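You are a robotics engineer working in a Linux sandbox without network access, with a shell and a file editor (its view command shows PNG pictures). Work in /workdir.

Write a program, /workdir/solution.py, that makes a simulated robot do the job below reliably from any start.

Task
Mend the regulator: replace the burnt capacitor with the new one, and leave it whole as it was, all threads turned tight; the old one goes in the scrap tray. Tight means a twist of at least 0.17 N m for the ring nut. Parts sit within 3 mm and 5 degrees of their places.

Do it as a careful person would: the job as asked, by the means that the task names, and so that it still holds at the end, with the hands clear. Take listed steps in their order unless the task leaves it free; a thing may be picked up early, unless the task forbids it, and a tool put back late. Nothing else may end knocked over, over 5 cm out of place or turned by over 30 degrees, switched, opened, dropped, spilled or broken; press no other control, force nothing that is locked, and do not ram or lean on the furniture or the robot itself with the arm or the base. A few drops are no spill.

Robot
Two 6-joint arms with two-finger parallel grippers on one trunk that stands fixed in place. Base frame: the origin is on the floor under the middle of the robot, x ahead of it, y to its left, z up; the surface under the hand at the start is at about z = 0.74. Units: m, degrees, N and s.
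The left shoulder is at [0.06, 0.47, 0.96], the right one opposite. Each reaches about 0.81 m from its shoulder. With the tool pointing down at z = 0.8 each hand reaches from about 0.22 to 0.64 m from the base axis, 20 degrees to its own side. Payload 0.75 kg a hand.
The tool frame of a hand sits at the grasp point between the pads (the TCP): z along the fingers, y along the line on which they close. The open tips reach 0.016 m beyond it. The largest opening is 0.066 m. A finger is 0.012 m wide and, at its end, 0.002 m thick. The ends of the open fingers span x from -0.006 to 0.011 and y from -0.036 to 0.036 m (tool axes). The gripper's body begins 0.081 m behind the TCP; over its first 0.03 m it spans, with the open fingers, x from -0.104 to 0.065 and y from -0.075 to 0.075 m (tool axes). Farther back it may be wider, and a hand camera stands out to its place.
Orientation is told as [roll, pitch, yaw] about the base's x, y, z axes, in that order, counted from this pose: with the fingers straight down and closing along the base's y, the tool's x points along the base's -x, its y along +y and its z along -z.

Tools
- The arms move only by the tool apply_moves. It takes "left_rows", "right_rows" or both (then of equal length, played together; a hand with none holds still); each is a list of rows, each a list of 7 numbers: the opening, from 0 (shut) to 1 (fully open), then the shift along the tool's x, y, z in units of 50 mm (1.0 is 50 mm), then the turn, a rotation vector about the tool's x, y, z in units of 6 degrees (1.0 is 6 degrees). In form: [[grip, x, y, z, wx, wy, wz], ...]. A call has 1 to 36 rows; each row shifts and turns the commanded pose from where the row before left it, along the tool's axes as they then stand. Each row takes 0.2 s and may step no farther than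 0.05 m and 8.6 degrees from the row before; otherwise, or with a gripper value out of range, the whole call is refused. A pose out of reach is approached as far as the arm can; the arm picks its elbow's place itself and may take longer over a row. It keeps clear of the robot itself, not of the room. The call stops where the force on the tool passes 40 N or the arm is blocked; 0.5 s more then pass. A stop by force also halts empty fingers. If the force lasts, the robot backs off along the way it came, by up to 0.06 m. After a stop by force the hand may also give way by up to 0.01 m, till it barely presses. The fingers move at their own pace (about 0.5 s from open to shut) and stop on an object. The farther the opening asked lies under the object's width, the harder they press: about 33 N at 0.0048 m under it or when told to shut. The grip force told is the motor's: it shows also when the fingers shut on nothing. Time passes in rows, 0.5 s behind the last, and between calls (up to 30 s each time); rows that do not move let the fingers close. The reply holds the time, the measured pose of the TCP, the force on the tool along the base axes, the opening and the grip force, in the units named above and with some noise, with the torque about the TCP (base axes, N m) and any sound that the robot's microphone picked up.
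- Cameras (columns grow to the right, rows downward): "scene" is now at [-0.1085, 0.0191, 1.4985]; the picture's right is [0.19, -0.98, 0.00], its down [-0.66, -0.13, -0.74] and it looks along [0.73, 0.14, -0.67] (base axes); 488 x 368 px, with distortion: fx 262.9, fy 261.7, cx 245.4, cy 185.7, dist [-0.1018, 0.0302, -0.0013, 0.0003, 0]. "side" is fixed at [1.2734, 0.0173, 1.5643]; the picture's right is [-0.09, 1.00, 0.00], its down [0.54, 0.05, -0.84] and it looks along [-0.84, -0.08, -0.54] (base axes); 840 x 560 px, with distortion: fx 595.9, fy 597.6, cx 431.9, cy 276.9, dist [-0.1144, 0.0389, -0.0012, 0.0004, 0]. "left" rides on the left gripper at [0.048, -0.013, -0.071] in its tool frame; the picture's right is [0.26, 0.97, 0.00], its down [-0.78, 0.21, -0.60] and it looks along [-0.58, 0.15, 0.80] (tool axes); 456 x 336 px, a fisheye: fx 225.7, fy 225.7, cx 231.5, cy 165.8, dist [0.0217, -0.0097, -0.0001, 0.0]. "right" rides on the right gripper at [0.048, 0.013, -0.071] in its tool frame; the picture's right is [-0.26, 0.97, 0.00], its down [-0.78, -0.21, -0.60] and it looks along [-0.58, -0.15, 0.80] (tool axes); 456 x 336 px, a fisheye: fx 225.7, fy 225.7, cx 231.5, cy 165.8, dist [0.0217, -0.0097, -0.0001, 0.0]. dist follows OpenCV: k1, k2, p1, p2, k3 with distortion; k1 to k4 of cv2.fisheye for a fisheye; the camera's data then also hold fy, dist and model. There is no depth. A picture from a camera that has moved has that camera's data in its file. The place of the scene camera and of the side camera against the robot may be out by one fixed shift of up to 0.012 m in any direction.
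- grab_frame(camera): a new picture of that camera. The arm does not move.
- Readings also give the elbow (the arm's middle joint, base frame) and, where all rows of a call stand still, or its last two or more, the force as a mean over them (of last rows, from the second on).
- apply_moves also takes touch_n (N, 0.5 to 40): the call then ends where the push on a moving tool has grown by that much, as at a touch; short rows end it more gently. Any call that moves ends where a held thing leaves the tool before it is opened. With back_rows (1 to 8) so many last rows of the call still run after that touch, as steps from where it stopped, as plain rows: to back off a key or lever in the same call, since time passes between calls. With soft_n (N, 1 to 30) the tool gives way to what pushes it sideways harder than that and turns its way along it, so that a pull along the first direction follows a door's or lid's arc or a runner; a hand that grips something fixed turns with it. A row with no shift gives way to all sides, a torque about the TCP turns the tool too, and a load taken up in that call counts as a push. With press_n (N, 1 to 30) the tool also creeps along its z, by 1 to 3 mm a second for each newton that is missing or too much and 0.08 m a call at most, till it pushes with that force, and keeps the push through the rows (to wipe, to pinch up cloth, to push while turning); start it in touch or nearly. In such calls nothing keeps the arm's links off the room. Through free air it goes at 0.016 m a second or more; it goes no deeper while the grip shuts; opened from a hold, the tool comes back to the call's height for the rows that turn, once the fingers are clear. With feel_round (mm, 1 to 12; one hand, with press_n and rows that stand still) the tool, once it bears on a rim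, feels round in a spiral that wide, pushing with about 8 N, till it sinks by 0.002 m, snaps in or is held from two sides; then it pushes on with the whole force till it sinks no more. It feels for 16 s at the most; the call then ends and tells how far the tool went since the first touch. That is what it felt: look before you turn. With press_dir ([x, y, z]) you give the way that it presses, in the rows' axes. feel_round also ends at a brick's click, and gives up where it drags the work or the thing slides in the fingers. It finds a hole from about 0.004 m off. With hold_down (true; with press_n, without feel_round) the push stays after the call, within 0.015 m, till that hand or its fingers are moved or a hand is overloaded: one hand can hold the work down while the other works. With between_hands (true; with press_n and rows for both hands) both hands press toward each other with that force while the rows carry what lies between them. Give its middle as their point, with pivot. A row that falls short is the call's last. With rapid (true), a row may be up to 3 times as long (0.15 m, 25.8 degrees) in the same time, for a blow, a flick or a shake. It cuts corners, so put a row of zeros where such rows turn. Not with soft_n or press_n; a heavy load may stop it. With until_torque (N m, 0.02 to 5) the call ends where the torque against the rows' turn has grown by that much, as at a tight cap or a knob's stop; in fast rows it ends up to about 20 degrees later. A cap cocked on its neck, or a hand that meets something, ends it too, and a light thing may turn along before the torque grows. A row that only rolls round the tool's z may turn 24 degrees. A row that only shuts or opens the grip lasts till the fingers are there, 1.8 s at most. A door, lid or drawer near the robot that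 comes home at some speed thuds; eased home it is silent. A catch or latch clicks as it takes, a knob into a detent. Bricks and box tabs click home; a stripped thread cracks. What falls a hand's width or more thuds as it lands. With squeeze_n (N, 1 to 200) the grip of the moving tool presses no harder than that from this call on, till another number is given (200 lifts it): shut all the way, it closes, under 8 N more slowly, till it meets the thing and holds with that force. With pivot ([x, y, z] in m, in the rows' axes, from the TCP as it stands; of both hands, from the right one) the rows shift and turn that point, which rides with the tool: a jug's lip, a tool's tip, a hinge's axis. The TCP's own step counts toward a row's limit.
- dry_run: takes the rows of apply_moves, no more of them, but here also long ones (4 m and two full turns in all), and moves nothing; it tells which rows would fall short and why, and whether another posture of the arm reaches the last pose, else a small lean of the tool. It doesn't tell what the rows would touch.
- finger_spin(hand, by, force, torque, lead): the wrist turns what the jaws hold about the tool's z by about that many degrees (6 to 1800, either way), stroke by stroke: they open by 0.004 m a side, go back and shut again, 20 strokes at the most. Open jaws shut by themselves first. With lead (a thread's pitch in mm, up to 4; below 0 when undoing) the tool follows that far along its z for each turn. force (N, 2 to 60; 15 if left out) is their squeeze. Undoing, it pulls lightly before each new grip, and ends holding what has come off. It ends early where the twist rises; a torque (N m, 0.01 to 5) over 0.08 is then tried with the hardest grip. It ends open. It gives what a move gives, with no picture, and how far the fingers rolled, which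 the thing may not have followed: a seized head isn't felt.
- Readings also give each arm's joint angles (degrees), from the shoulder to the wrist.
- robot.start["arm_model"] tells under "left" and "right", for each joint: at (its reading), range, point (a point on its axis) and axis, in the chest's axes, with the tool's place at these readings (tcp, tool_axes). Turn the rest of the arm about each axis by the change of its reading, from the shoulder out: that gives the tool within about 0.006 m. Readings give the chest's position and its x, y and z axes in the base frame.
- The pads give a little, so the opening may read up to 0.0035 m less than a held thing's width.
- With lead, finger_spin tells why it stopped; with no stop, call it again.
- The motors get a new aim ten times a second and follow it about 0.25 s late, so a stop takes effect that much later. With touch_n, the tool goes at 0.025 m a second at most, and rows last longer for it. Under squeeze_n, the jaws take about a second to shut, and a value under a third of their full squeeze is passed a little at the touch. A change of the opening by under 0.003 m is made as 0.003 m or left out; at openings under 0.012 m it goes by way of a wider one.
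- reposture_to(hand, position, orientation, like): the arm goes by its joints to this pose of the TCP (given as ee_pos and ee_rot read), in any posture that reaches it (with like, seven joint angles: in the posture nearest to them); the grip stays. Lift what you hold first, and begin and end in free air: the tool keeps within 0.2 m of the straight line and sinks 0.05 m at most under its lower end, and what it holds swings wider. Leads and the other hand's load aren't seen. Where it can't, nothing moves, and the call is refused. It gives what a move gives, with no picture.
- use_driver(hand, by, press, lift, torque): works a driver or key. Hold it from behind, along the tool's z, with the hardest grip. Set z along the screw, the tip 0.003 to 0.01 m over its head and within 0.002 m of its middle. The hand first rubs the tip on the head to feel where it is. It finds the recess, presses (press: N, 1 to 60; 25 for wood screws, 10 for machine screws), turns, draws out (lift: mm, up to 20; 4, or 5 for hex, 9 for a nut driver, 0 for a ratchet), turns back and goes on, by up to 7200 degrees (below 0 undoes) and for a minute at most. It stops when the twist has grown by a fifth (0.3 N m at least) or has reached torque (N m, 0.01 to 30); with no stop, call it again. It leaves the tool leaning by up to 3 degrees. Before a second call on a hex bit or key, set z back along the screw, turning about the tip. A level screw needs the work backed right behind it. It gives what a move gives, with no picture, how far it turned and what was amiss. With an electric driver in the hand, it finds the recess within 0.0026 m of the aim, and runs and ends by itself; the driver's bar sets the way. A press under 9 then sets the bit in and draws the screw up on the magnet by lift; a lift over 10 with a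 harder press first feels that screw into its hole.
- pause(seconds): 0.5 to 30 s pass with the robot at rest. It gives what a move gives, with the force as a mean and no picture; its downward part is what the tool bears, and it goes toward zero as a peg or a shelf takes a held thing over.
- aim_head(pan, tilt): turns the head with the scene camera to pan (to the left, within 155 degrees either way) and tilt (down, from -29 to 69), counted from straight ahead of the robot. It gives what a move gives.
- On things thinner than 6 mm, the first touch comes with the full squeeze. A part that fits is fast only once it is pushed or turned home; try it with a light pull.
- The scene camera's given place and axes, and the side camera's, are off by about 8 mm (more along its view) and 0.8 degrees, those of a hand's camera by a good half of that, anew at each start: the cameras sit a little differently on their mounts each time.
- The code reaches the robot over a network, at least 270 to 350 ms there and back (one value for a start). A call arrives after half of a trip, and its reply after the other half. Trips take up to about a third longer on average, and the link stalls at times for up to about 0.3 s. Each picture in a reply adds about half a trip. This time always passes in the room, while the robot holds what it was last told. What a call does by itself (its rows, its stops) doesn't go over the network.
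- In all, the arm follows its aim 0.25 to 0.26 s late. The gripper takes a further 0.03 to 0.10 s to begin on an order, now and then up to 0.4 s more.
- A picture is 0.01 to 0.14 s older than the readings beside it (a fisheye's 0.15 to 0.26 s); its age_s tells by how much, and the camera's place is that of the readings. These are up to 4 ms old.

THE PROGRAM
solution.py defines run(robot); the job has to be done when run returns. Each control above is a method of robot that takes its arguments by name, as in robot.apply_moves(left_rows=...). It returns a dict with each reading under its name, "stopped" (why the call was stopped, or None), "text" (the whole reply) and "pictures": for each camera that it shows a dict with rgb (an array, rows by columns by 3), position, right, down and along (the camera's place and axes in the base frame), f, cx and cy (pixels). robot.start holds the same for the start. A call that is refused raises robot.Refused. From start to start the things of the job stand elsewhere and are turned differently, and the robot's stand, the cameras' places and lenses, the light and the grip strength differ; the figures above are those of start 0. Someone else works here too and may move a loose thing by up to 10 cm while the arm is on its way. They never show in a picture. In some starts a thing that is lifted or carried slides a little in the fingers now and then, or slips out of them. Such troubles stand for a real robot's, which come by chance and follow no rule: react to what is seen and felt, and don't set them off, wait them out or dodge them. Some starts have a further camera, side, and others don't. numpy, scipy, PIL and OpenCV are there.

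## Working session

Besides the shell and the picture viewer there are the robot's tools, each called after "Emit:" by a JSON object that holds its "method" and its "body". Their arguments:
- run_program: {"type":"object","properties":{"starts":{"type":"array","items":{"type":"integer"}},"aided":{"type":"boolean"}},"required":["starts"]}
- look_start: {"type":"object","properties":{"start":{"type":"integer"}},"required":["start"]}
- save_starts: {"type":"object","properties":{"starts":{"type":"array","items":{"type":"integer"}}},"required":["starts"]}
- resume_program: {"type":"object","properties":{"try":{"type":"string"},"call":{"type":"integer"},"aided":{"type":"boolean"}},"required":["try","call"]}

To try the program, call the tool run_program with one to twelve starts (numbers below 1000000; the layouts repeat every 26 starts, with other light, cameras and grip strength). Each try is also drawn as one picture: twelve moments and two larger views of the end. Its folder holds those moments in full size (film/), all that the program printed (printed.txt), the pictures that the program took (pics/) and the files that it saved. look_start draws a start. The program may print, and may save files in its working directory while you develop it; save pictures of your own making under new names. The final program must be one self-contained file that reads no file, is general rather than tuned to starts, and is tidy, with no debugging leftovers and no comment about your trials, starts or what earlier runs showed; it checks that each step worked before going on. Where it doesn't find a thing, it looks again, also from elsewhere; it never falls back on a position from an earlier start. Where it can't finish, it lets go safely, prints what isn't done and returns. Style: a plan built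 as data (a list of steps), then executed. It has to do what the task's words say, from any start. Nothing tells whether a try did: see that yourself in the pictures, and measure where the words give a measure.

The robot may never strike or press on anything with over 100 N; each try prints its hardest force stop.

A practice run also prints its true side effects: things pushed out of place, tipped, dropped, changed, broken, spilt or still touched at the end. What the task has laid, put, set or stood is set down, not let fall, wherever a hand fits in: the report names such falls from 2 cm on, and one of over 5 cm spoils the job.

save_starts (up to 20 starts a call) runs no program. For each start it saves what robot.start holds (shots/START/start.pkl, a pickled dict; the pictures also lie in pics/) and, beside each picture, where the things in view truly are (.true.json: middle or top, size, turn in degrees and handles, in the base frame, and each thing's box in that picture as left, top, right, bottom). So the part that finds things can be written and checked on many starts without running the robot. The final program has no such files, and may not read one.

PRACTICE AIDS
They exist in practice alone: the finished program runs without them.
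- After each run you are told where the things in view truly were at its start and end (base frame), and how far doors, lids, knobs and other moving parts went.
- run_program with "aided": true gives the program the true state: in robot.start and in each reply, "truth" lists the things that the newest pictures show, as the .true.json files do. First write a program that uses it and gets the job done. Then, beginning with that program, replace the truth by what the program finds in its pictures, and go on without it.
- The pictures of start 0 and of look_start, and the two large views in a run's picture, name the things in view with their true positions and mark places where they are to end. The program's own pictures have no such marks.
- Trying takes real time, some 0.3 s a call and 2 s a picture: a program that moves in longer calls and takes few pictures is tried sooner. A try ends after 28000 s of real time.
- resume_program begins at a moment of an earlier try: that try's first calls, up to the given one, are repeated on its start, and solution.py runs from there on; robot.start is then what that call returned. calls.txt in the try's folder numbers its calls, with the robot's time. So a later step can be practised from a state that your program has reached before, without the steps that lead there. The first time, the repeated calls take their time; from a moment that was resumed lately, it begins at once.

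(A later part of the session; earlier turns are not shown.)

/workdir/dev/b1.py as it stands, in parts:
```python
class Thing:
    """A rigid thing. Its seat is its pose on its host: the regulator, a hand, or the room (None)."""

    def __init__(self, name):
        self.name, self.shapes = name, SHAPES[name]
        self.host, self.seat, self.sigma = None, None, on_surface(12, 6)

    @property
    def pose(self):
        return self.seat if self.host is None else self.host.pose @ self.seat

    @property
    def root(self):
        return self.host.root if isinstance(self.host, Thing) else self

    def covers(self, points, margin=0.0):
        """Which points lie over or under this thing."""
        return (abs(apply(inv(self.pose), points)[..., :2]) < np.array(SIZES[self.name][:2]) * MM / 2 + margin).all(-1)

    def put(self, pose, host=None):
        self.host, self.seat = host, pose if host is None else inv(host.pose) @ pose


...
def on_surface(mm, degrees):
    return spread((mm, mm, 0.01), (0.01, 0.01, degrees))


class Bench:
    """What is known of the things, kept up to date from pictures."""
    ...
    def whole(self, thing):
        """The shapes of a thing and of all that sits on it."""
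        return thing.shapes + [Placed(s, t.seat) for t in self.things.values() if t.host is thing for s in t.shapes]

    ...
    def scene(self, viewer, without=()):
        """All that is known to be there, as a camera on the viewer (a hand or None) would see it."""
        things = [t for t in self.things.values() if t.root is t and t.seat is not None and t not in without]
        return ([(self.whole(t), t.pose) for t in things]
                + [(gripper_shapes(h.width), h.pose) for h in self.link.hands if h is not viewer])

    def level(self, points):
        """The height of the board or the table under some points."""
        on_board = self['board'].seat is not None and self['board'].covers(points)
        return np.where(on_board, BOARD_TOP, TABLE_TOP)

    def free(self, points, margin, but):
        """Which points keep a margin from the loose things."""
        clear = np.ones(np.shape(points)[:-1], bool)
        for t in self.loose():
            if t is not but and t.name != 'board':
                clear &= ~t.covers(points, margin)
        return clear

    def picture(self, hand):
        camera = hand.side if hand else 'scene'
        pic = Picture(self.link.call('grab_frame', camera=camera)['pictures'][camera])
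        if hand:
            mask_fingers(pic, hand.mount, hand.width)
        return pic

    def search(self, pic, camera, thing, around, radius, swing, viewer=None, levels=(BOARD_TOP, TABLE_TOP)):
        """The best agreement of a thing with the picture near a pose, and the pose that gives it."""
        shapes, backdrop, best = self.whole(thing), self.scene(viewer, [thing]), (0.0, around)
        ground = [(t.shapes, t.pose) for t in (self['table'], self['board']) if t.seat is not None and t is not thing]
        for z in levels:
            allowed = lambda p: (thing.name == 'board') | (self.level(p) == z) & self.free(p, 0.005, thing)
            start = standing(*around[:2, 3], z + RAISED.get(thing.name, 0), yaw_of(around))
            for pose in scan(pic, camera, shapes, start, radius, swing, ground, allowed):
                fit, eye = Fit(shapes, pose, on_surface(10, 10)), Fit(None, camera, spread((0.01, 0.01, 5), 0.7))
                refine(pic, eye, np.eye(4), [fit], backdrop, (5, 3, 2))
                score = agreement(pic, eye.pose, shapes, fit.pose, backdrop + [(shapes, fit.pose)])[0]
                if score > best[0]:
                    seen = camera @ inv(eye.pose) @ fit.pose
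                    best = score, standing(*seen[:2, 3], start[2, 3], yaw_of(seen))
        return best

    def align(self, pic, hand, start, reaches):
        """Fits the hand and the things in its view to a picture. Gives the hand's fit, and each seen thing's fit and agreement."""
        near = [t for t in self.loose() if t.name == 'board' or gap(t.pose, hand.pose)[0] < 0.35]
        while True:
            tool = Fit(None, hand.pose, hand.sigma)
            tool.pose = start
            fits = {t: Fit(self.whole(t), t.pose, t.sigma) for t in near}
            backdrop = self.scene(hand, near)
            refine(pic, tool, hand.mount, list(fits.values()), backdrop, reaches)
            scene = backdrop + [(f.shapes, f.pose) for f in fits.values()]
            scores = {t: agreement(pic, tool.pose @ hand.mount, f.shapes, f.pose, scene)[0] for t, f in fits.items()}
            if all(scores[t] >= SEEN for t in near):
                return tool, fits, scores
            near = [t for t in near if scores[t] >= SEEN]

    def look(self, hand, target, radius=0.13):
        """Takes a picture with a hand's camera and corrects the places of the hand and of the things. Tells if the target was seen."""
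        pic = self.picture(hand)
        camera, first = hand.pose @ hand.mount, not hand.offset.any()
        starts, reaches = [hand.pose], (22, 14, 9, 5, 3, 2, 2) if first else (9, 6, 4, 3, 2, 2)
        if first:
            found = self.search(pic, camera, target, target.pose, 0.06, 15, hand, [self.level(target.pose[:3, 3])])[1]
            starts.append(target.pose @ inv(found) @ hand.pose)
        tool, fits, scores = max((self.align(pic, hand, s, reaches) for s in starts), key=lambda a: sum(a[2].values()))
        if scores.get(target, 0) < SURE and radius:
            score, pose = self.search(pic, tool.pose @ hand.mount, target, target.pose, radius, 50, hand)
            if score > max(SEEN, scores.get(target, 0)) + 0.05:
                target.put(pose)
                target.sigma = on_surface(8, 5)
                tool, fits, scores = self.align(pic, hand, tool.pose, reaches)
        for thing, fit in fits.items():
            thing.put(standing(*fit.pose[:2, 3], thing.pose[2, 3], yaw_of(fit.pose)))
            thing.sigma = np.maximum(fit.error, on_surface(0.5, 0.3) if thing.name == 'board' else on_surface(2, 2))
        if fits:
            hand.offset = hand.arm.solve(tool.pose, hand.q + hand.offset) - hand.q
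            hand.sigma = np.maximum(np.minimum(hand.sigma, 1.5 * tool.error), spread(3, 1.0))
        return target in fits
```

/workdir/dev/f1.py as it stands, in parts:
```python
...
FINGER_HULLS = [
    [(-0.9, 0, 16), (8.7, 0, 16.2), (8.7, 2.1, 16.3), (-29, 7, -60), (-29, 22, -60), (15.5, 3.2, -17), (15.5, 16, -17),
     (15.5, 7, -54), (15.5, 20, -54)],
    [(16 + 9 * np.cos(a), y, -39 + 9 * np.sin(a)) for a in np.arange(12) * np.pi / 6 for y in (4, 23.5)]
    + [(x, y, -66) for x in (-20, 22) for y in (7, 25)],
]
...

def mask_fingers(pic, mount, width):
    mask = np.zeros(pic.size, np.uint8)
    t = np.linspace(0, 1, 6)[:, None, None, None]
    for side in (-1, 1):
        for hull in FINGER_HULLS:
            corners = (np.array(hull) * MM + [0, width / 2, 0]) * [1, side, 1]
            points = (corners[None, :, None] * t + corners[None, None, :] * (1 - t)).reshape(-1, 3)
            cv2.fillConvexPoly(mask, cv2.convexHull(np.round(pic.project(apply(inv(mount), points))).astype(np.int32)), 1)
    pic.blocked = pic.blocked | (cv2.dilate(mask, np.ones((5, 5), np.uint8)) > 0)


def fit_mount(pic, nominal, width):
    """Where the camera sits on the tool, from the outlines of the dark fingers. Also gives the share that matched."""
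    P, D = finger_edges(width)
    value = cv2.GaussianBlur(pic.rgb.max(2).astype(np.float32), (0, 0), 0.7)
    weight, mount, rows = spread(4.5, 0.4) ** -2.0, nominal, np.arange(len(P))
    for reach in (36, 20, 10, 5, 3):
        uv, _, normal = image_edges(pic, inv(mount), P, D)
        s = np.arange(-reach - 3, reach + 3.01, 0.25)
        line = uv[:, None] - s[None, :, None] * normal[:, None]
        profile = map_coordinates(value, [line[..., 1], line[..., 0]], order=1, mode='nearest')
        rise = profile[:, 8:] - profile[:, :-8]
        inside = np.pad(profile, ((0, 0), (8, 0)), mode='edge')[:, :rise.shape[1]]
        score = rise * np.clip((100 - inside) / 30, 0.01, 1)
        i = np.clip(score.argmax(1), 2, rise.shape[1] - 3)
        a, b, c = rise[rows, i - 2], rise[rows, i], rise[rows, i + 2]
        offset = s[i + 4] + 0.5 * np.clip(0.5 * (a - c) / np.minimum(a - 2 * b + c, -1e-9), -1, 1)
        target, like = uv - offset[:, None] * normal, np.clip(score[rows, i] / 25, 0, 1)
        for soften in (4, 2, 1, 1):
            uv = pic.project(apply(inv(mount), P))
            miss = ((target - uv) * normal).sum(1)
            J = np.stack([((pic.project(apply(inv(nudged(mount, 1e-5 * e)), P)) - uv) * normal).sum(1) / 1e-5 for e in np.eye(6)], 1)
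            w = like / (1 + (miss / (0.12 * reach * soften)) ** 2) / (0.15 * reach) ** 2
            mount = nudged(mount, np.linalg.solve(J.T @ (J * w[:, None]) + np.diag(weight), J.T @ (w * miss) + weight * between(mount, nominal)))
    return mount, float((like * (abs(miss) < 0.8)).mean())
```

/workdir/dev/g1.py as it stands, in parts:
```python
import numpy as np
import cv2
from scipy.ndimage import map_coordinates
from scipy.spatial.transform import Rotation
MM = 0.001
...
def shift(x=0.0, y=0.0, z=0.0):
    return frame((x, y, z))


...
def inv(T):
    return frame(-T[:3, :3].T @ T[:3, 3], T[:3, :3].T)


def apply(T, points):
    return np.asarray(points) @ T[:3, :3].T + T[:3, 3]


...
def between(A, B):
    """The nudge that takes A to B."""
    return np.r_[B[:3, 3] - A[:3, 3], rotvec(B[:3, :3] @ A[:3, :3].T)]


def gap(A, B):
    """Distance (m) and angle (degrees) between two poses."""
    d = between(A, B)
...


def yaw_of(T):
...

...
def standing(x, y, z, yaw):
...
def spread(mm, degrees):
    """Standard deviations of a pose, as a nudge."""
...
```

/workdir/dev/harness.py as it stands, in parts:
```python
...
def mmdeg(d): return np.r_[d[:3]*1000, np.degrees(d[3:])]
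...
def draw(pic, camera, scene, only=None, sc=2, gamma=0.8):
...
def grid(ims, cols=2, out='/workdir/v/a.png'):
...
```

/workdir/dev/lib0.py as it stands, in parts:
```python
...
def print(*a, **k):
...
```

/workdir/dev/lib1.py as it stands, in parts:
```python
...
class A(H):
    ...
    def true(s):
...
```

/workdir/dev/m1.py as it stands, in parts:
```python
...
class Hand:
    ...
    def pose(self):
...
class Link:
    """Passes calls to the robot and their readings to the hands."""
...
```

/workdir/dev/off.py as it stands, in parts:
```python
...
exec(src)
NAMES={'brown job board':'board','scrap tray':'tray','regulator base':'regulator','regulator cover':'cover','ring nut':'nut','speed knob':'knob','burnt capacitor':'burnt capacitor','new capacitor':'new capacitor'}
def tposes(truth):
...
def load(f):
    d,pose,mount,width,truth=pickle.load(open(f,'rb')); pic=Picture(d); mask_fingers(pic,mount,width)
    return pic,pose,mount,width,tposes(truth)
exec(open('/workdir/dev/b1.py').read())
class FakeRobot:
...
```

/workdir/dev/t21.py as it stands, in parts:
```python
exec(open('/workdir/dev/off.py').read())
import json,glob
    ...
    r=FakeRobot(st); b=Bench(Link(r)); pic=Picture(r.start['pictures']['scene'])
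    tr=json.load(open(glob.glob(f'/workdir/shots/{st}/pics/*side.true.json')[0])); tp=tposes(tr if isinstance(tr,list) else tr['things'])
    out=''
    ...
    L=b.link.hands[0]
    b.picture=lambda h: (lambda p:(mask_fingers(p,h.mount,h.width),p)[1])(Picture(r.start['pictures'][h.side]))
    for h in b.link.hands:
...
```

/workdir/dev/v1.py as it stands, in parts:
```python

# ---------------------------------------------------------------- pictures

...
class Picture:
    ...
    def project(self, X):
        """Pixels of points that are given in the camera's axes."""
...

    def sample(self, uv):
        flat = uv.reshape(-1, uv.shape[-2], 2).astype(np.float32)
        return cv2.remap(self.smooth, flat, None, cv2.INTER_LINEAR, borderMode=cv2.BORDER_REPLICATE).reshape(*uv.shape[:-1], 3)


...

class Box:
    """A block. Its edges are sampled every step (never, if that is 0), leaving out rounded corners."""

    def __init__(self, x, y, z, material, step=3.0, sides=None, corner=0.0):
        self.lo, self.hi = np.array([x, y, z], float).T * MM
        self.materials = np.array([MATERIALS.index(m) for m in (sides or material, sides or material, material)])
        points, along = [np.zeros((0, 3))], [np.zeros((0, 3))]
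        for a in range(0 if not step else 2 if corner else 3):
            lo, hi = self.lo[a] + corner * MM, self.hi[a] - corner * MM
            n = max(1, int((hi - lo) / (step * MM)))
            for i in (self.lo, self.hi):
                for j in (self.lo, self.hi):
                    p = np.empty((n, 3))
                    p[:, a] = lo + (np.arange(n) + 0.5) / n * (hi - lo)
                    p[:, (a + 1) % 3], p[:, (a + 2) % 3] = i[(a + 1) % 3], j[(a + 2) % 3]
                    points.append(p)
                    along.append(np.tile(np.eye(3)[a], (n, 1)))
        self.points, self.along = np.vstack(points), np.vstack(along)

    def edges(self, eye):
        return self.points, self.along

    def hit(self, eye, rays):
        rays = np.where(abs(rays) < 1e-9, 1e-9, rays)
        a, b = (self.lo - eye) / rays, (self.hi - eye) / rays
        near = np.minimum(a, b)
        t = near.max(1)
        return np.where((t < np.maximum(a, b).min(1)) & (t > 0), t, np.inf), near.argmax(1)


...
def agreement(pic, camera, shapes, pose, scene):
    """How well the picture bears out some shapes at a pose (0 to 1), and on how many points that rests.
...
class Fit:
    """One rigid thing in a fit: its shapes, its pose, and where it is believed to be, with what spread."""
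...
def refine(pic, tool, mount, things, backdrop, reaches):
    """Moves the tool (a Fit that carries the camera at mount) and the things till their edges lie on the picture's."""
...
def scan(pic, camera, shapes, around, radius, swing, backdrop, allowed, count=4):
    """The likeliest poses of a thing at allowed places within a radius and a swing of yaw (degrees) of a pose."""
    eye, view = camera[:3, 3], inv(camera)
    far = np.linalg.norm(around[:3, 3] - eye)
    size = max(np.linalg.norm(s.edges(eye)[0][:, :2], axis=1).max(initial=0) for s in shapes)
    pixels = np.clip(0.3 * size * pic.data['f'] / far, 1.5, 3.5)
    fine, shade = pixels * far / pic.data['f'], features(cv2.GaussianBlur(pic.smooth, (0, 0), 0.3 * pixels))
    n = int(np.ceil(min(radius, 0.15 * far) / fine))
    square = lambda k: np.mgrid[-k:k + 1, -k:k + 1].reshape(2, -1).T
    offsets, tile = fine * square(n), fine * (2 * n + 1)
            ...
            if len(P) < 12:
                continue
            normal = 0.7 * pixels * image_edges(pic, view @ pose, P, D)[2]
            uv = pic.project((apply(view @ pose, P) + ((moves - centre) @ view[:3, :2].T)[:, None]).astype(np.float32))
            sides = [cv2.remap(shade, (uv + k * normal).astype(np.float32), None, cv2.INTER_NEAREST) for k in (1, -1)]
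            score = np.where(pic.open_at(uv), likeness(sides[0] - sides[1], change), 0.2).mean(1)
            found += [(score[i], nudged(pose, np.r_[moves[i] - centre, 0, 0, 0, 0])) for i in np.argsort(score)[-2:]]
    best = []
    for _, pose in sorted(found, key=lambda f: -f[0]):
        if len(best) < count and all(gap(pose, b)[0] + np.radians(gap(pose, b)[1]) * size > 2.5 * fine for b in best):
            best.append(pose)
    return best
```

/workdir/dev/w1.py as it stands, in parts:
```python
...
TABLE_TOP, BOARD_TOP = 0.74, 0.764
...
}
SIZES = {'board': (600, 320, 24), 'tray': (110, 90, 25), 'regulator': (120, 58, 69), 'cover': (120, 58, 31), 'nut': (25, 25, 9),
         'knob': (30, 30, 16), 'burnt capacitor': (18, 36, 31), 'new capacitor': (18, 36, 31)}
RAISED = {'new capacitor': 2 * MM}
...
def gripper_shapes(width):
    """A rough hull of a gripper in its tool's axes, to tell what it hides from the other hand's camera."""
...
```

View /workdir/v/a.png

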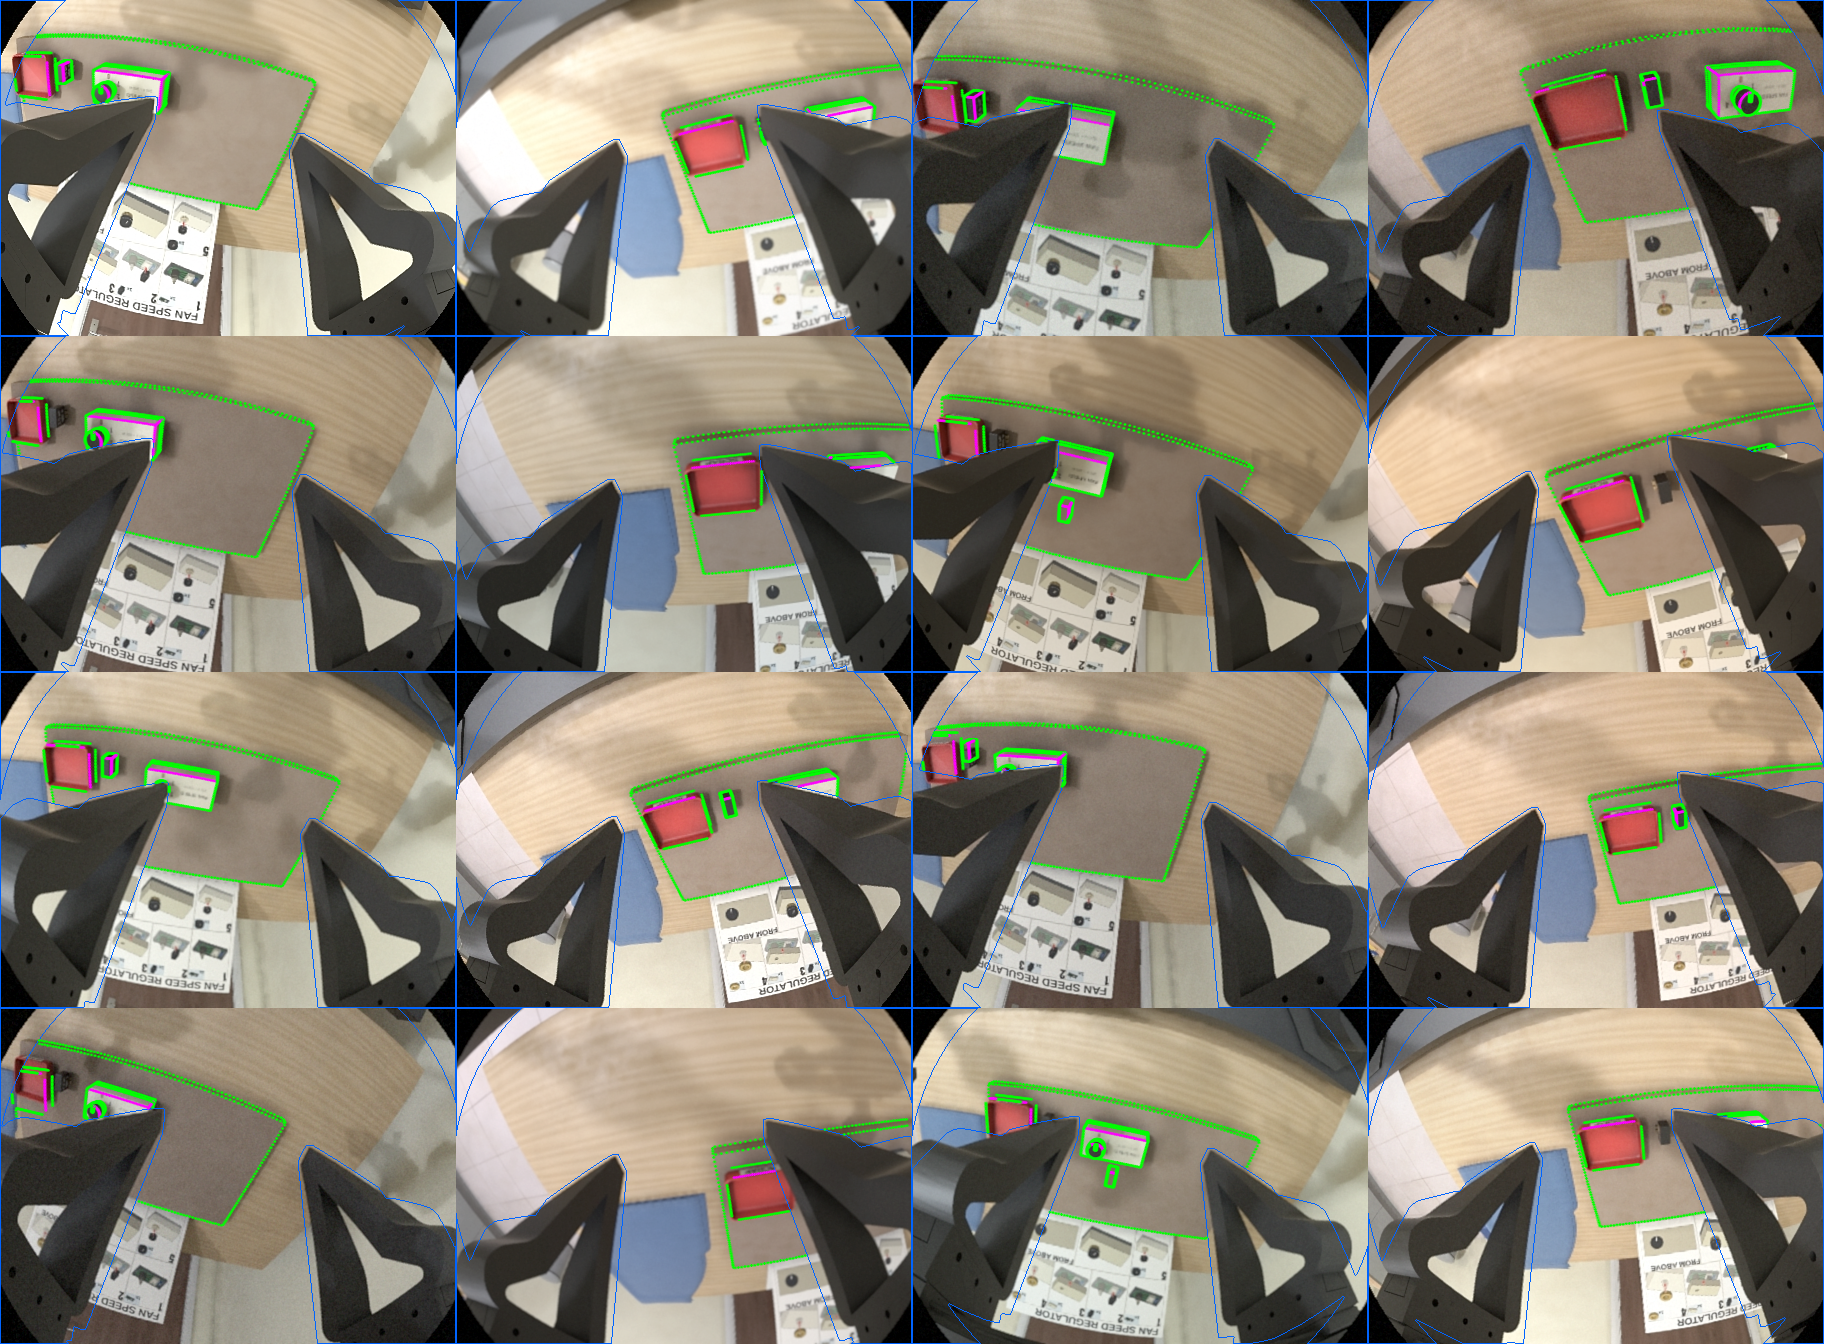

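```bash
cd /workdir; cat > dev/t22.py <<'E'
exec(open('/workdir/dev/off.py').read())
import json,glob
ims=[]
for st in map(int,sys.argv[1:]):
    r=FakeRobot(st); b=Bench(Link(r)); pic=Picture(r.start['pictures']['scene'])
    tr=json.load(open(glob.glob(f'/workdir/shots/{st}/pics/*side.true.json')[0])); tp=tposes(tr if isinstance(tr,list) else tr['things'])
    for name,z,rad,sw in (('board',.74,.3,20),('regulator',.764,.33,180),('tray',.764,.33,90)):
        around=standing(.55,.1,z,-90) if name=='board' else shift(z=z-.74)@b['board'].pose
        sc,p=b.search(pic,pic.told,b[name],around,rad,sw,None,[z]); b[name].put(p)
    t=b['new capacitor']; T=b['regulator'].pose@inv(tp['regulator'])@tp['new capacitor']
    print(agreement(pic,pic.told,t.shapes,T,b.scene(None)+[(t.shapes,T)]),agreement(pic,pic.told,t.shapes,T,b.scene(None)[:-2]+[(t.shapes,T)]))
    for p in scan(pic,pic.told,t.shapes,shift(z=.026)@b['board'].pose,.33,90,b.scene(None)[:2],lambda p:b['board'].covers(p)): print('  ',mmdeg(between(T,p)))
    u,v=pic.project(apply(inv(pic.told),T[:3,3])).astype(int)
    ims.append(draw(pic,pic.told,b.scene(None)+[(t.shapes,T)],sc=8)[(v-30)*8:(v+20)*8,(u-30)*8:(u+30)*8])
grid(ims,4)
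E
python3 dev/t22.py 2 3 6 7
```

```text
(0.6775267463772365, 118) (0.6775267463772365, 118)
   [ 2.1 -0.2  0.   0.   0.   0.4]
   [ 58.7 120.2   0.    0.    0.  -17.6]
   [108.3 -99.4   0.    0.    0.   18.4]
   [ 58.7 113.1   0.    0.    0.  -71.6]
(0.6091649307619231, 128) (0.5719487086386262, 159)
   [82.  -9.9  0.   0.   0.  -0.9]
   [199.9 284.7   0.    0.    0.   -0.9]
   [258.8 389.5   0.    0.    0.   17.1]
   [108.2  -3.4   0.    0.    0.  -18.9]
(0.7590489212735279, 159) (0.7590489212735279, 159)
   [ 49.3 126.2   0.    0.    0.  -71.6]
   [  16.7 -115.     0.     0.     0.     0.4]
   [-2.9  2.3  0.   0.   0.   0.4]
   [ 55.8 119.6   0.    0.    0.  -17.6]
(0.7487286450632737, 159) (0.7487286450632737, 159)
   [219.  252.7   0.    0.    0.   -0.4]
   [ 160.6 -130.2    0.     0.     0.   -18.4]
   [245.  259.2   0.    0.    0.  -72.4]
   [232.  259.2   0.    0.    0.   35.6]
```

View /workdir/v/a.png

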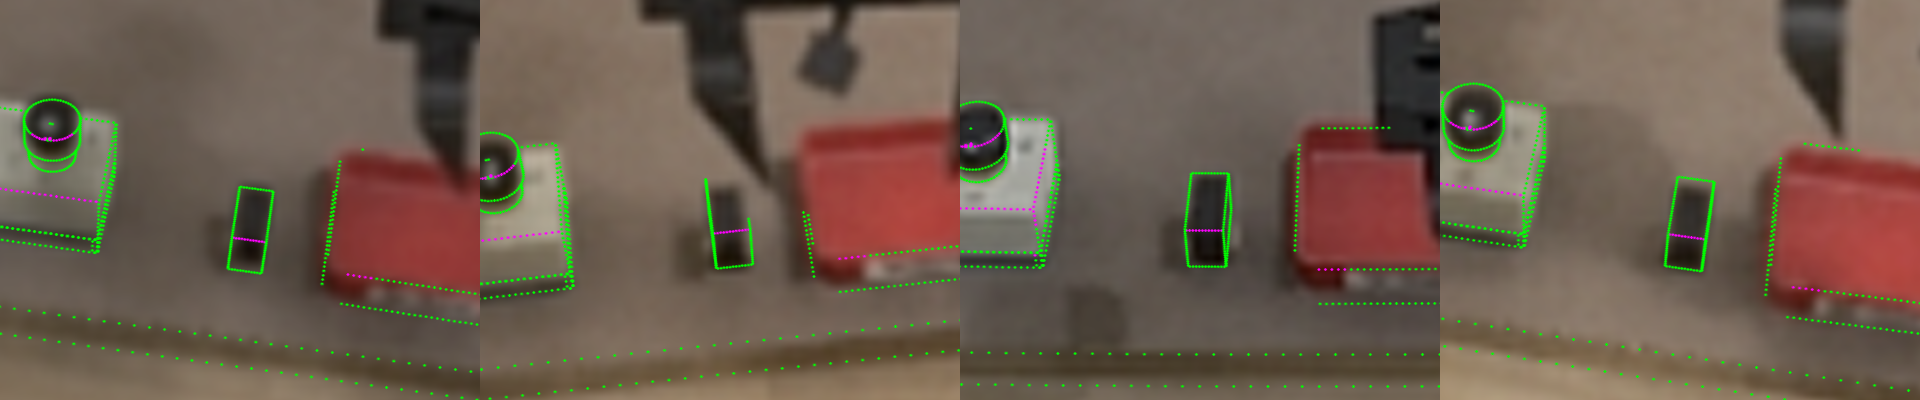

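```bash
cd /workdir; python3 - <<'E'
s=open('dev/v1.py').read()
s=s.replace('''    def sample(self, uv):''','''    def hiding(self, hulls):
        """This picture with the convex hulls of some sets of points (in the camera's axes) blocked out."""
        mask, t = np.zeros(self.size, np.uint8), np.linspace(0, 1, 6)[:, None, None, None]
        for corners in hulls:
            points = (corners[None, :, None] * t + corners[None, None, :] * (1 - t)).reshape(-1, 3)
            points = points[points[:, 2] > 0.005]
            if len(points):
                cv2.fillConvexPoly(mask, cv2.convexHull(np.round(self.project(points)).astype(np.int32)), 1)
        pic = copy.copy(self)
        pic.blocked = self.blocked | (cv2.dilate(mask, np.ones((5, 5), np.uint8)) > 0)
        return pic

    def sample(self, uv):''')
s=s.replace('''class Box:
''','''def corners(lo, hi):
    return np.array(list(itertools.product(*zip(lo, hi))))


class Box:
''')
s=s.replace('''    for _, pose in sorted(found, key=lambda f: -f[0]):
        if len(best) < count and all(gap(pose, b)[0] + np.radians(gap(pose, b)[1]) * size > 2.5 * fine for b in best):
            best.append(pose)
''','''    for score, pose in sorted(found, key=lambda f: -f[0])[:200]:
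        if len(best) < count and all(gap(pose, b)[0] > 2.5 * fine for _, b in best):
            best.append((score, pose))
''').replace('''"""The likeliest poses of a thing at''','''"""Scores and likeliest poses of a thing at''')
open('dev/v1.py','w').write(s)
s=open('dev/g1.py').read()
s=s.replace("import numpy as np\nimport cv2\n","import copy\nimport itertools\n\nimport cv2\nimport numpy as np\n")
open('dev/g1.py','w').write(s)
s=open('dev/f1.py').read()
i=s.index('def mask_fingers'); j=s.index('def fit_mount')
s=s[:i]+'''def without_fingers(pic, mount, width):
    return pic.hiding(apply(inv(mount), (np.array(hull) * MM + [0, width / 2, 0]) * [1, side, 1])
                      for side in (-1, 1) for hull in FINGER_HULLS)


'''+s[j:]
open('dev/f1.py','w').write(s)
s=open('dev/b1.py').read()
s=s.replace('''        if hand:
            mask_fingers(pic, hand.mount, hand.width)
        return pic
''','''        return without_fingers(pic, hand.mount, hand.width) if hand else pic
''')
i=s.index('    def search('); j=s.index('    def align(')
s=s[:i]+'''    def search(self, pic, camera, thing, around, radius, swing, viewer=None, levels=(BOARD_TOP, TABLE_TOP)):
        """The likeliest pose of a thing near a given one, and how well it agrees with the picture."""
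        shapes, backdrop = self.whole(thing), self.scene(viewer, [thing])
        ground = [(t.shapes, t.pose) for t in (self['table'], self['board']) if t.seat is not None and t is not thing]
        known = [t.hull for t in self.things.values() if t.seat is not None and t.root is not thing and t.name not in ('table', 'board')]
        known += [apply(h.pose, corners(b.lo, b.hi)) for h in self.link.hands if h is not viewer for b in gripper_shapes(h.width)]
        rest = pic.hiding(apply(inv(camera), hull) for hull in known)
        best, most = (around, 0.0), 0.0
        for z in levels:
            allowed = lambda p: (thing.name == 'board') | (self.level(p) == z) & self.free(p, 0.005, thing)
            start = standing(*around[:2, 3], z + RAISED.get(thing.name, 0), yaw_of(around))
            for rough, pose in scan(rest, camera, shapes, start, radius, swing, ground, allowed):
                fit, eye = Fit(shapes, pose, on_surface(10, 10)), Fit(None, camera, spread((0.01, 0.01, 5), 0.7))
                refine(pic, eye, np.eye(4), [fit], backdrop, (5, 3, 2))
                score = agreement(pic, eye.pose, shapes, fit.pose, backdrop + [(shapes, fit.pose)])[0]
                if rough * score > most:
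                    seen = camera @ inv(eye.pose) @ fit.pose
                    best, most = (standing(*seen[:2, 3], start[2, 3], yaw_of(seen)), score), rough * score
        return best

'''+s[j:]
s=s.replace("[self.level(target.pose[:3, 3])])[1]","[self.level(target.pose[:3, 3])])[0]").replace("score, pose = self.search","pose, score = self.search")
s=s.replace('''    def covers(''','''    @property
    def hull(self):
        size = np.array(SIZES[self.name]) * MM
        return apply(self.pose, corners(size * [-0.5, -0.5, 0], size * [0.5, 0.5, 1]))

    def covers(''')
open('dev/b1.py','w').write(s)
s=open('dev/w1.py').read()
s=s.replace("'regulator': (120, 58, 69)","'regulator': (120, 58, 40)")
open('dev/w1.py','w').write(s)
for f in ('t21','off'):
    s=open(f'dev/{f}.py').read()
    s=s.replace("sc,p=b.search","p,sc=b.search").replace("(lambda p:(mask_fingers(p,h.mount,h.width),p)[1])","(lambda p:without_fingers(p,h.mount,h.width))").replace("pic=Picture(d); mask_fingers(pic,mount,width)","pic=without_fingers(Picture(d),mount,width)")
    open(f'dev/{f}.py','w').write(s)
E
python3 dev/t21.py $(seq 0 25) | grep -v "^  "
```

```text
Traceback (most recent call last):
  File "/workdir/dev/t21.py", line 10, in <module>
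    p,sc=b.search(pic,pic.told,b[name],around,rad,sw,None,[z]); b[name].put(p)
         ~~~~~~~~^^^^^^^^^^^^^^^^^^^^^^^^^^^^^^^^^^^^^^^^^^^^^
  File "<string>", line 93, in search
  File "<string>", line 21, in hull
  File "<string>", line 12, in pose
ValueError: matmul: Input operand 0 does not have enough dimensions (has 0, gufunc core with signature (n?,k),(k,m?)->(n?,m?) requires 1)
```

```bash
cd /workdir; sed -i "s/known = \[t.hull for t in self.things.values() if t.seat is not None and/known = [t.hull for t in self.things.values() if t.root.seat is not None and/" dev/b1.py; python3 dev/t21.py $(seq 0 25) | grep -v "^  "
```

```text
0  | board 0.72 [13.5 -7.5 -0. ] 0.3s | regul 0.70 [15.8 -6.4 -0.1] 1.0s | tray 0.63 [14.1 -5.6  0. ] 0.2s | new c 0.82 [15.1 -6.2  2.7] 0.4s
1  | board 0.66 [-0.9 16.9  0.6] 0.2s | regul 0.72 [ 3.4 14.1  0.2] 1.6s | tray 0.68 [ 8.2 11.   0.2] 0.2s | new c 0.77 [ 7.2 11.9 -2.6] 0.4s
2  | board 0.67 [ -3.9 -11.6  -0.1] 0.2s | regul 0.66 [ -3.3 -12.2  -0.4] 1.0s | tray 0.67 [ -4.7 -13.7  -1.5] 0.1s | new c 0.72 [ -0.9 -13.    0.6] 0.2s
3  | board 0.69 [ 8.1 -5.  -1. ] 0.2s | regul 0.66 [ 6.9 -5.3  0.3] 1.1s | tray 0.62 [-3.4 -2.7 -3. ] 0.2s | new c 0.70 [ 6.8 -3.7 -1.2] 0.3s
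4  | board 0.64 [-1.6  7.   0.4] 0.3s | regul 0.72 [2.2 6.7 0.5] 1.1s | tray 0.62 [0.2 6.1 1.1] 0.2s | new c 0.84 [1.1 6.3 0.5] 0.4s
5  | board 0.71 [ 1.5  7.8 -0. ] 0.3s | regul 0.68 [2.1 6.9 0. ] 1.0s | tray 0.65 [-3.5  8.2 -1.7] 0.2s | new c 0.85 [-1.   7.3  0.6] 0.4s
6  | board 0.71 [ 2.  17.   0.6] 0.2s | regul 0.73 [ 6.  17.   0.1] 1.1s | tray 0.61 [ 7.7 15.4  2.7] 0.2s | new c 0.76 [ 5.7 16.3  2.8] 0.3s
7  | board 0.66 [-7.  19.1  0.2] 0.2s | regul 0.67 [-3.9 17.4  0.4] 1.1s | tray 0.67 [-4.5 16.7  1.6] 0.2s | new c 0.79 [-5.3 17.3  1.2] 0.3s
8  | board 0.73 [10.1 -4.2 -0.4] 0.2s | regul 0.72 [13.6 -2.7  0.9] 0.9s | tray 0.32 [-23.9   4.8  -2.3] 0.1s | new c 0.71 [  3.8 -12.2 -81. ] 0.2s
9  | board 0.75 [-3.3 -8.8  0.6] 0.1s | regul 0.69 [-2.8 -9.8  0.8] 0.8s | tray 0.57 [-8.1  2.  -0.7] 0.1s | new c 0.78 [ -0.2 -10.6  -1. ] 0.2s
10  | board 0.68 [ 7.5  0.2 -0.6] 0.2s | regul 0.66 [ 9.5 -1.4 -1.6] 0.9s | tray 0.61 [10.1 -4.1 -4.8] 0.1s | new c 0.73 [ 8.6 -2.  -2.9] 0.3s
11  | board 0.71 [-19.6   2.2   0.6] 0.2s | regul 0.70 [-16.4   1.2   0.4] 1.1s | tray 0.74 [-15.   -0.8  -0.1] 0.1s | new c 0.78 [-12.9   0.3  -0.9] 0.3s
12  | board 0.67 [15.1 13.3  0. ] 0.2s | regul 0.70 [15.4  8.9  0.2] 1.0s | tray 0.58 [43.7 12.5 83.7] 0.1s | new c 0.78 [19.3  7.7  3. ] 0.2s
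13  | board 0.58 [11.2  2.5 -0.1] 0.2s | regul 0.69 [13.8  1.6  0.2] 1.0s | tray 0.74 [11.4  1.4 -0.1] 0.1s | new c 0.70 [9.5 1.8 1. ] 0.3s
14  | board 0.75 None 0.2s | regul 0.72 [-5.2 -1.3  0.6] 1.0s | tray 0.69 [-3.4 -5.5 -1.7] 0.1s | new c 0.83 [-2.7 -3.2  0.7] 0.2s
15  | board 0.66 [-5.8 -3.4  0.6] 0.2s | regul 0.69 [-5.  -6.3  0.9] 0.9s | tray 0.63 [-5.5 -6.  -1.8] 0.1s | new c 0.79 [-5.1 -5.5 -0.2] 0.3s
16  | board 0.64 [ 4.1 11.2  0.3] 0.2s | regul 0.71 [ 8.6  5.8 -0.3] 1.0s | tray 0.71 [ 9.2  6.2 -0.7] 0.1s | new c 0.77 [ 5.8  6.7 -2. ] 0.2s
17  | board 0.68 [-1.8  4.1  0.7] 0.2s | regul 0.71 [1.3 1.7 0.7] 1.1s | tray 0.62 [ 2.5  1.2 -0.2] 0.2s | new c 0.82 [ 1.6  1.  -1.5] 0.3s
18  | board 0.69 [-0.2  0.4 -0.1] 0.2s | regul 0.71 [ 0.5 -1.2  0.4] 0.8s | tray 0.85 [ 22.3   8.  -88.1] 0.1s | new c 0.83 [-2.1 -1.1 -2.1] 0.3s
19  | board 0.63 [19.2  7.5  0.6] 0.2s | regul 0.74 [23.4  4.   0.4] 1.0s | tray 0.63 [27.4  1.7 -0. ] 0.2s | new c 0.79 [24.6  3.1 -1.5] 0.3s
20  | board 0.68 [ 7.6 13.   0.6] 0.2s | regul 0.72 [14.2 10.9  1.4] 0.8s | tray 0.76 [19.5  6.1 -0.4] 0.1s | new c 0.79 [18.2  8.4  0.3] 0.3s
21  | board 0.67 [-8.2  4.7  0.7] 0.2s | regul 0.71 [-6.1  2.5  0.9] 0.9s | tray 0.74 [-1.8  0.9 -0.4] 0.1s | new c 0.80 [-5.7  2.8 -2. ] 0.2s
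22  | board 0.65 [-0.2 17.3  0.6] 0.2s | regul 0.74 [ 3.6 15.1  0.8] 0.9s | tray 0.63 [ 4.4 12.5  1.7] 0.1s | new c 0.82 [ 4.  14.7 -2.3] 0.3s
23  | board 0.68 [-7.4 13.3  0.3] 0.2s | regul 0.71 [-3.5  9.1  0.4] 0.8s | tray 0.71 [-4.6 10.  -0.2] 0.1s | new c 0.78 [-4.1  8.8 -2.4] 0.3s
24  | board 0.63 [ 4.1 13.9 -1.2] 0.2s | regul 0.73 [ 7.4 12.8 -1.2] 1.0s | tray 0.69 [ 1.4 11.3 -0.9] 0.2s | new c 0.83 [ 2.1 13.  -2.9] 0.4s
25  | board 0.71 [-2.3 -8.2  0.3] 0.2s | regul 0.73 [-2.8 -8.3  1. ] 0.9s | tray 0.73 [-6.6 -9.5  1. ] 0.1s | new c 0.80 [-3.1 -8.3 -0.8] 0.3s
```

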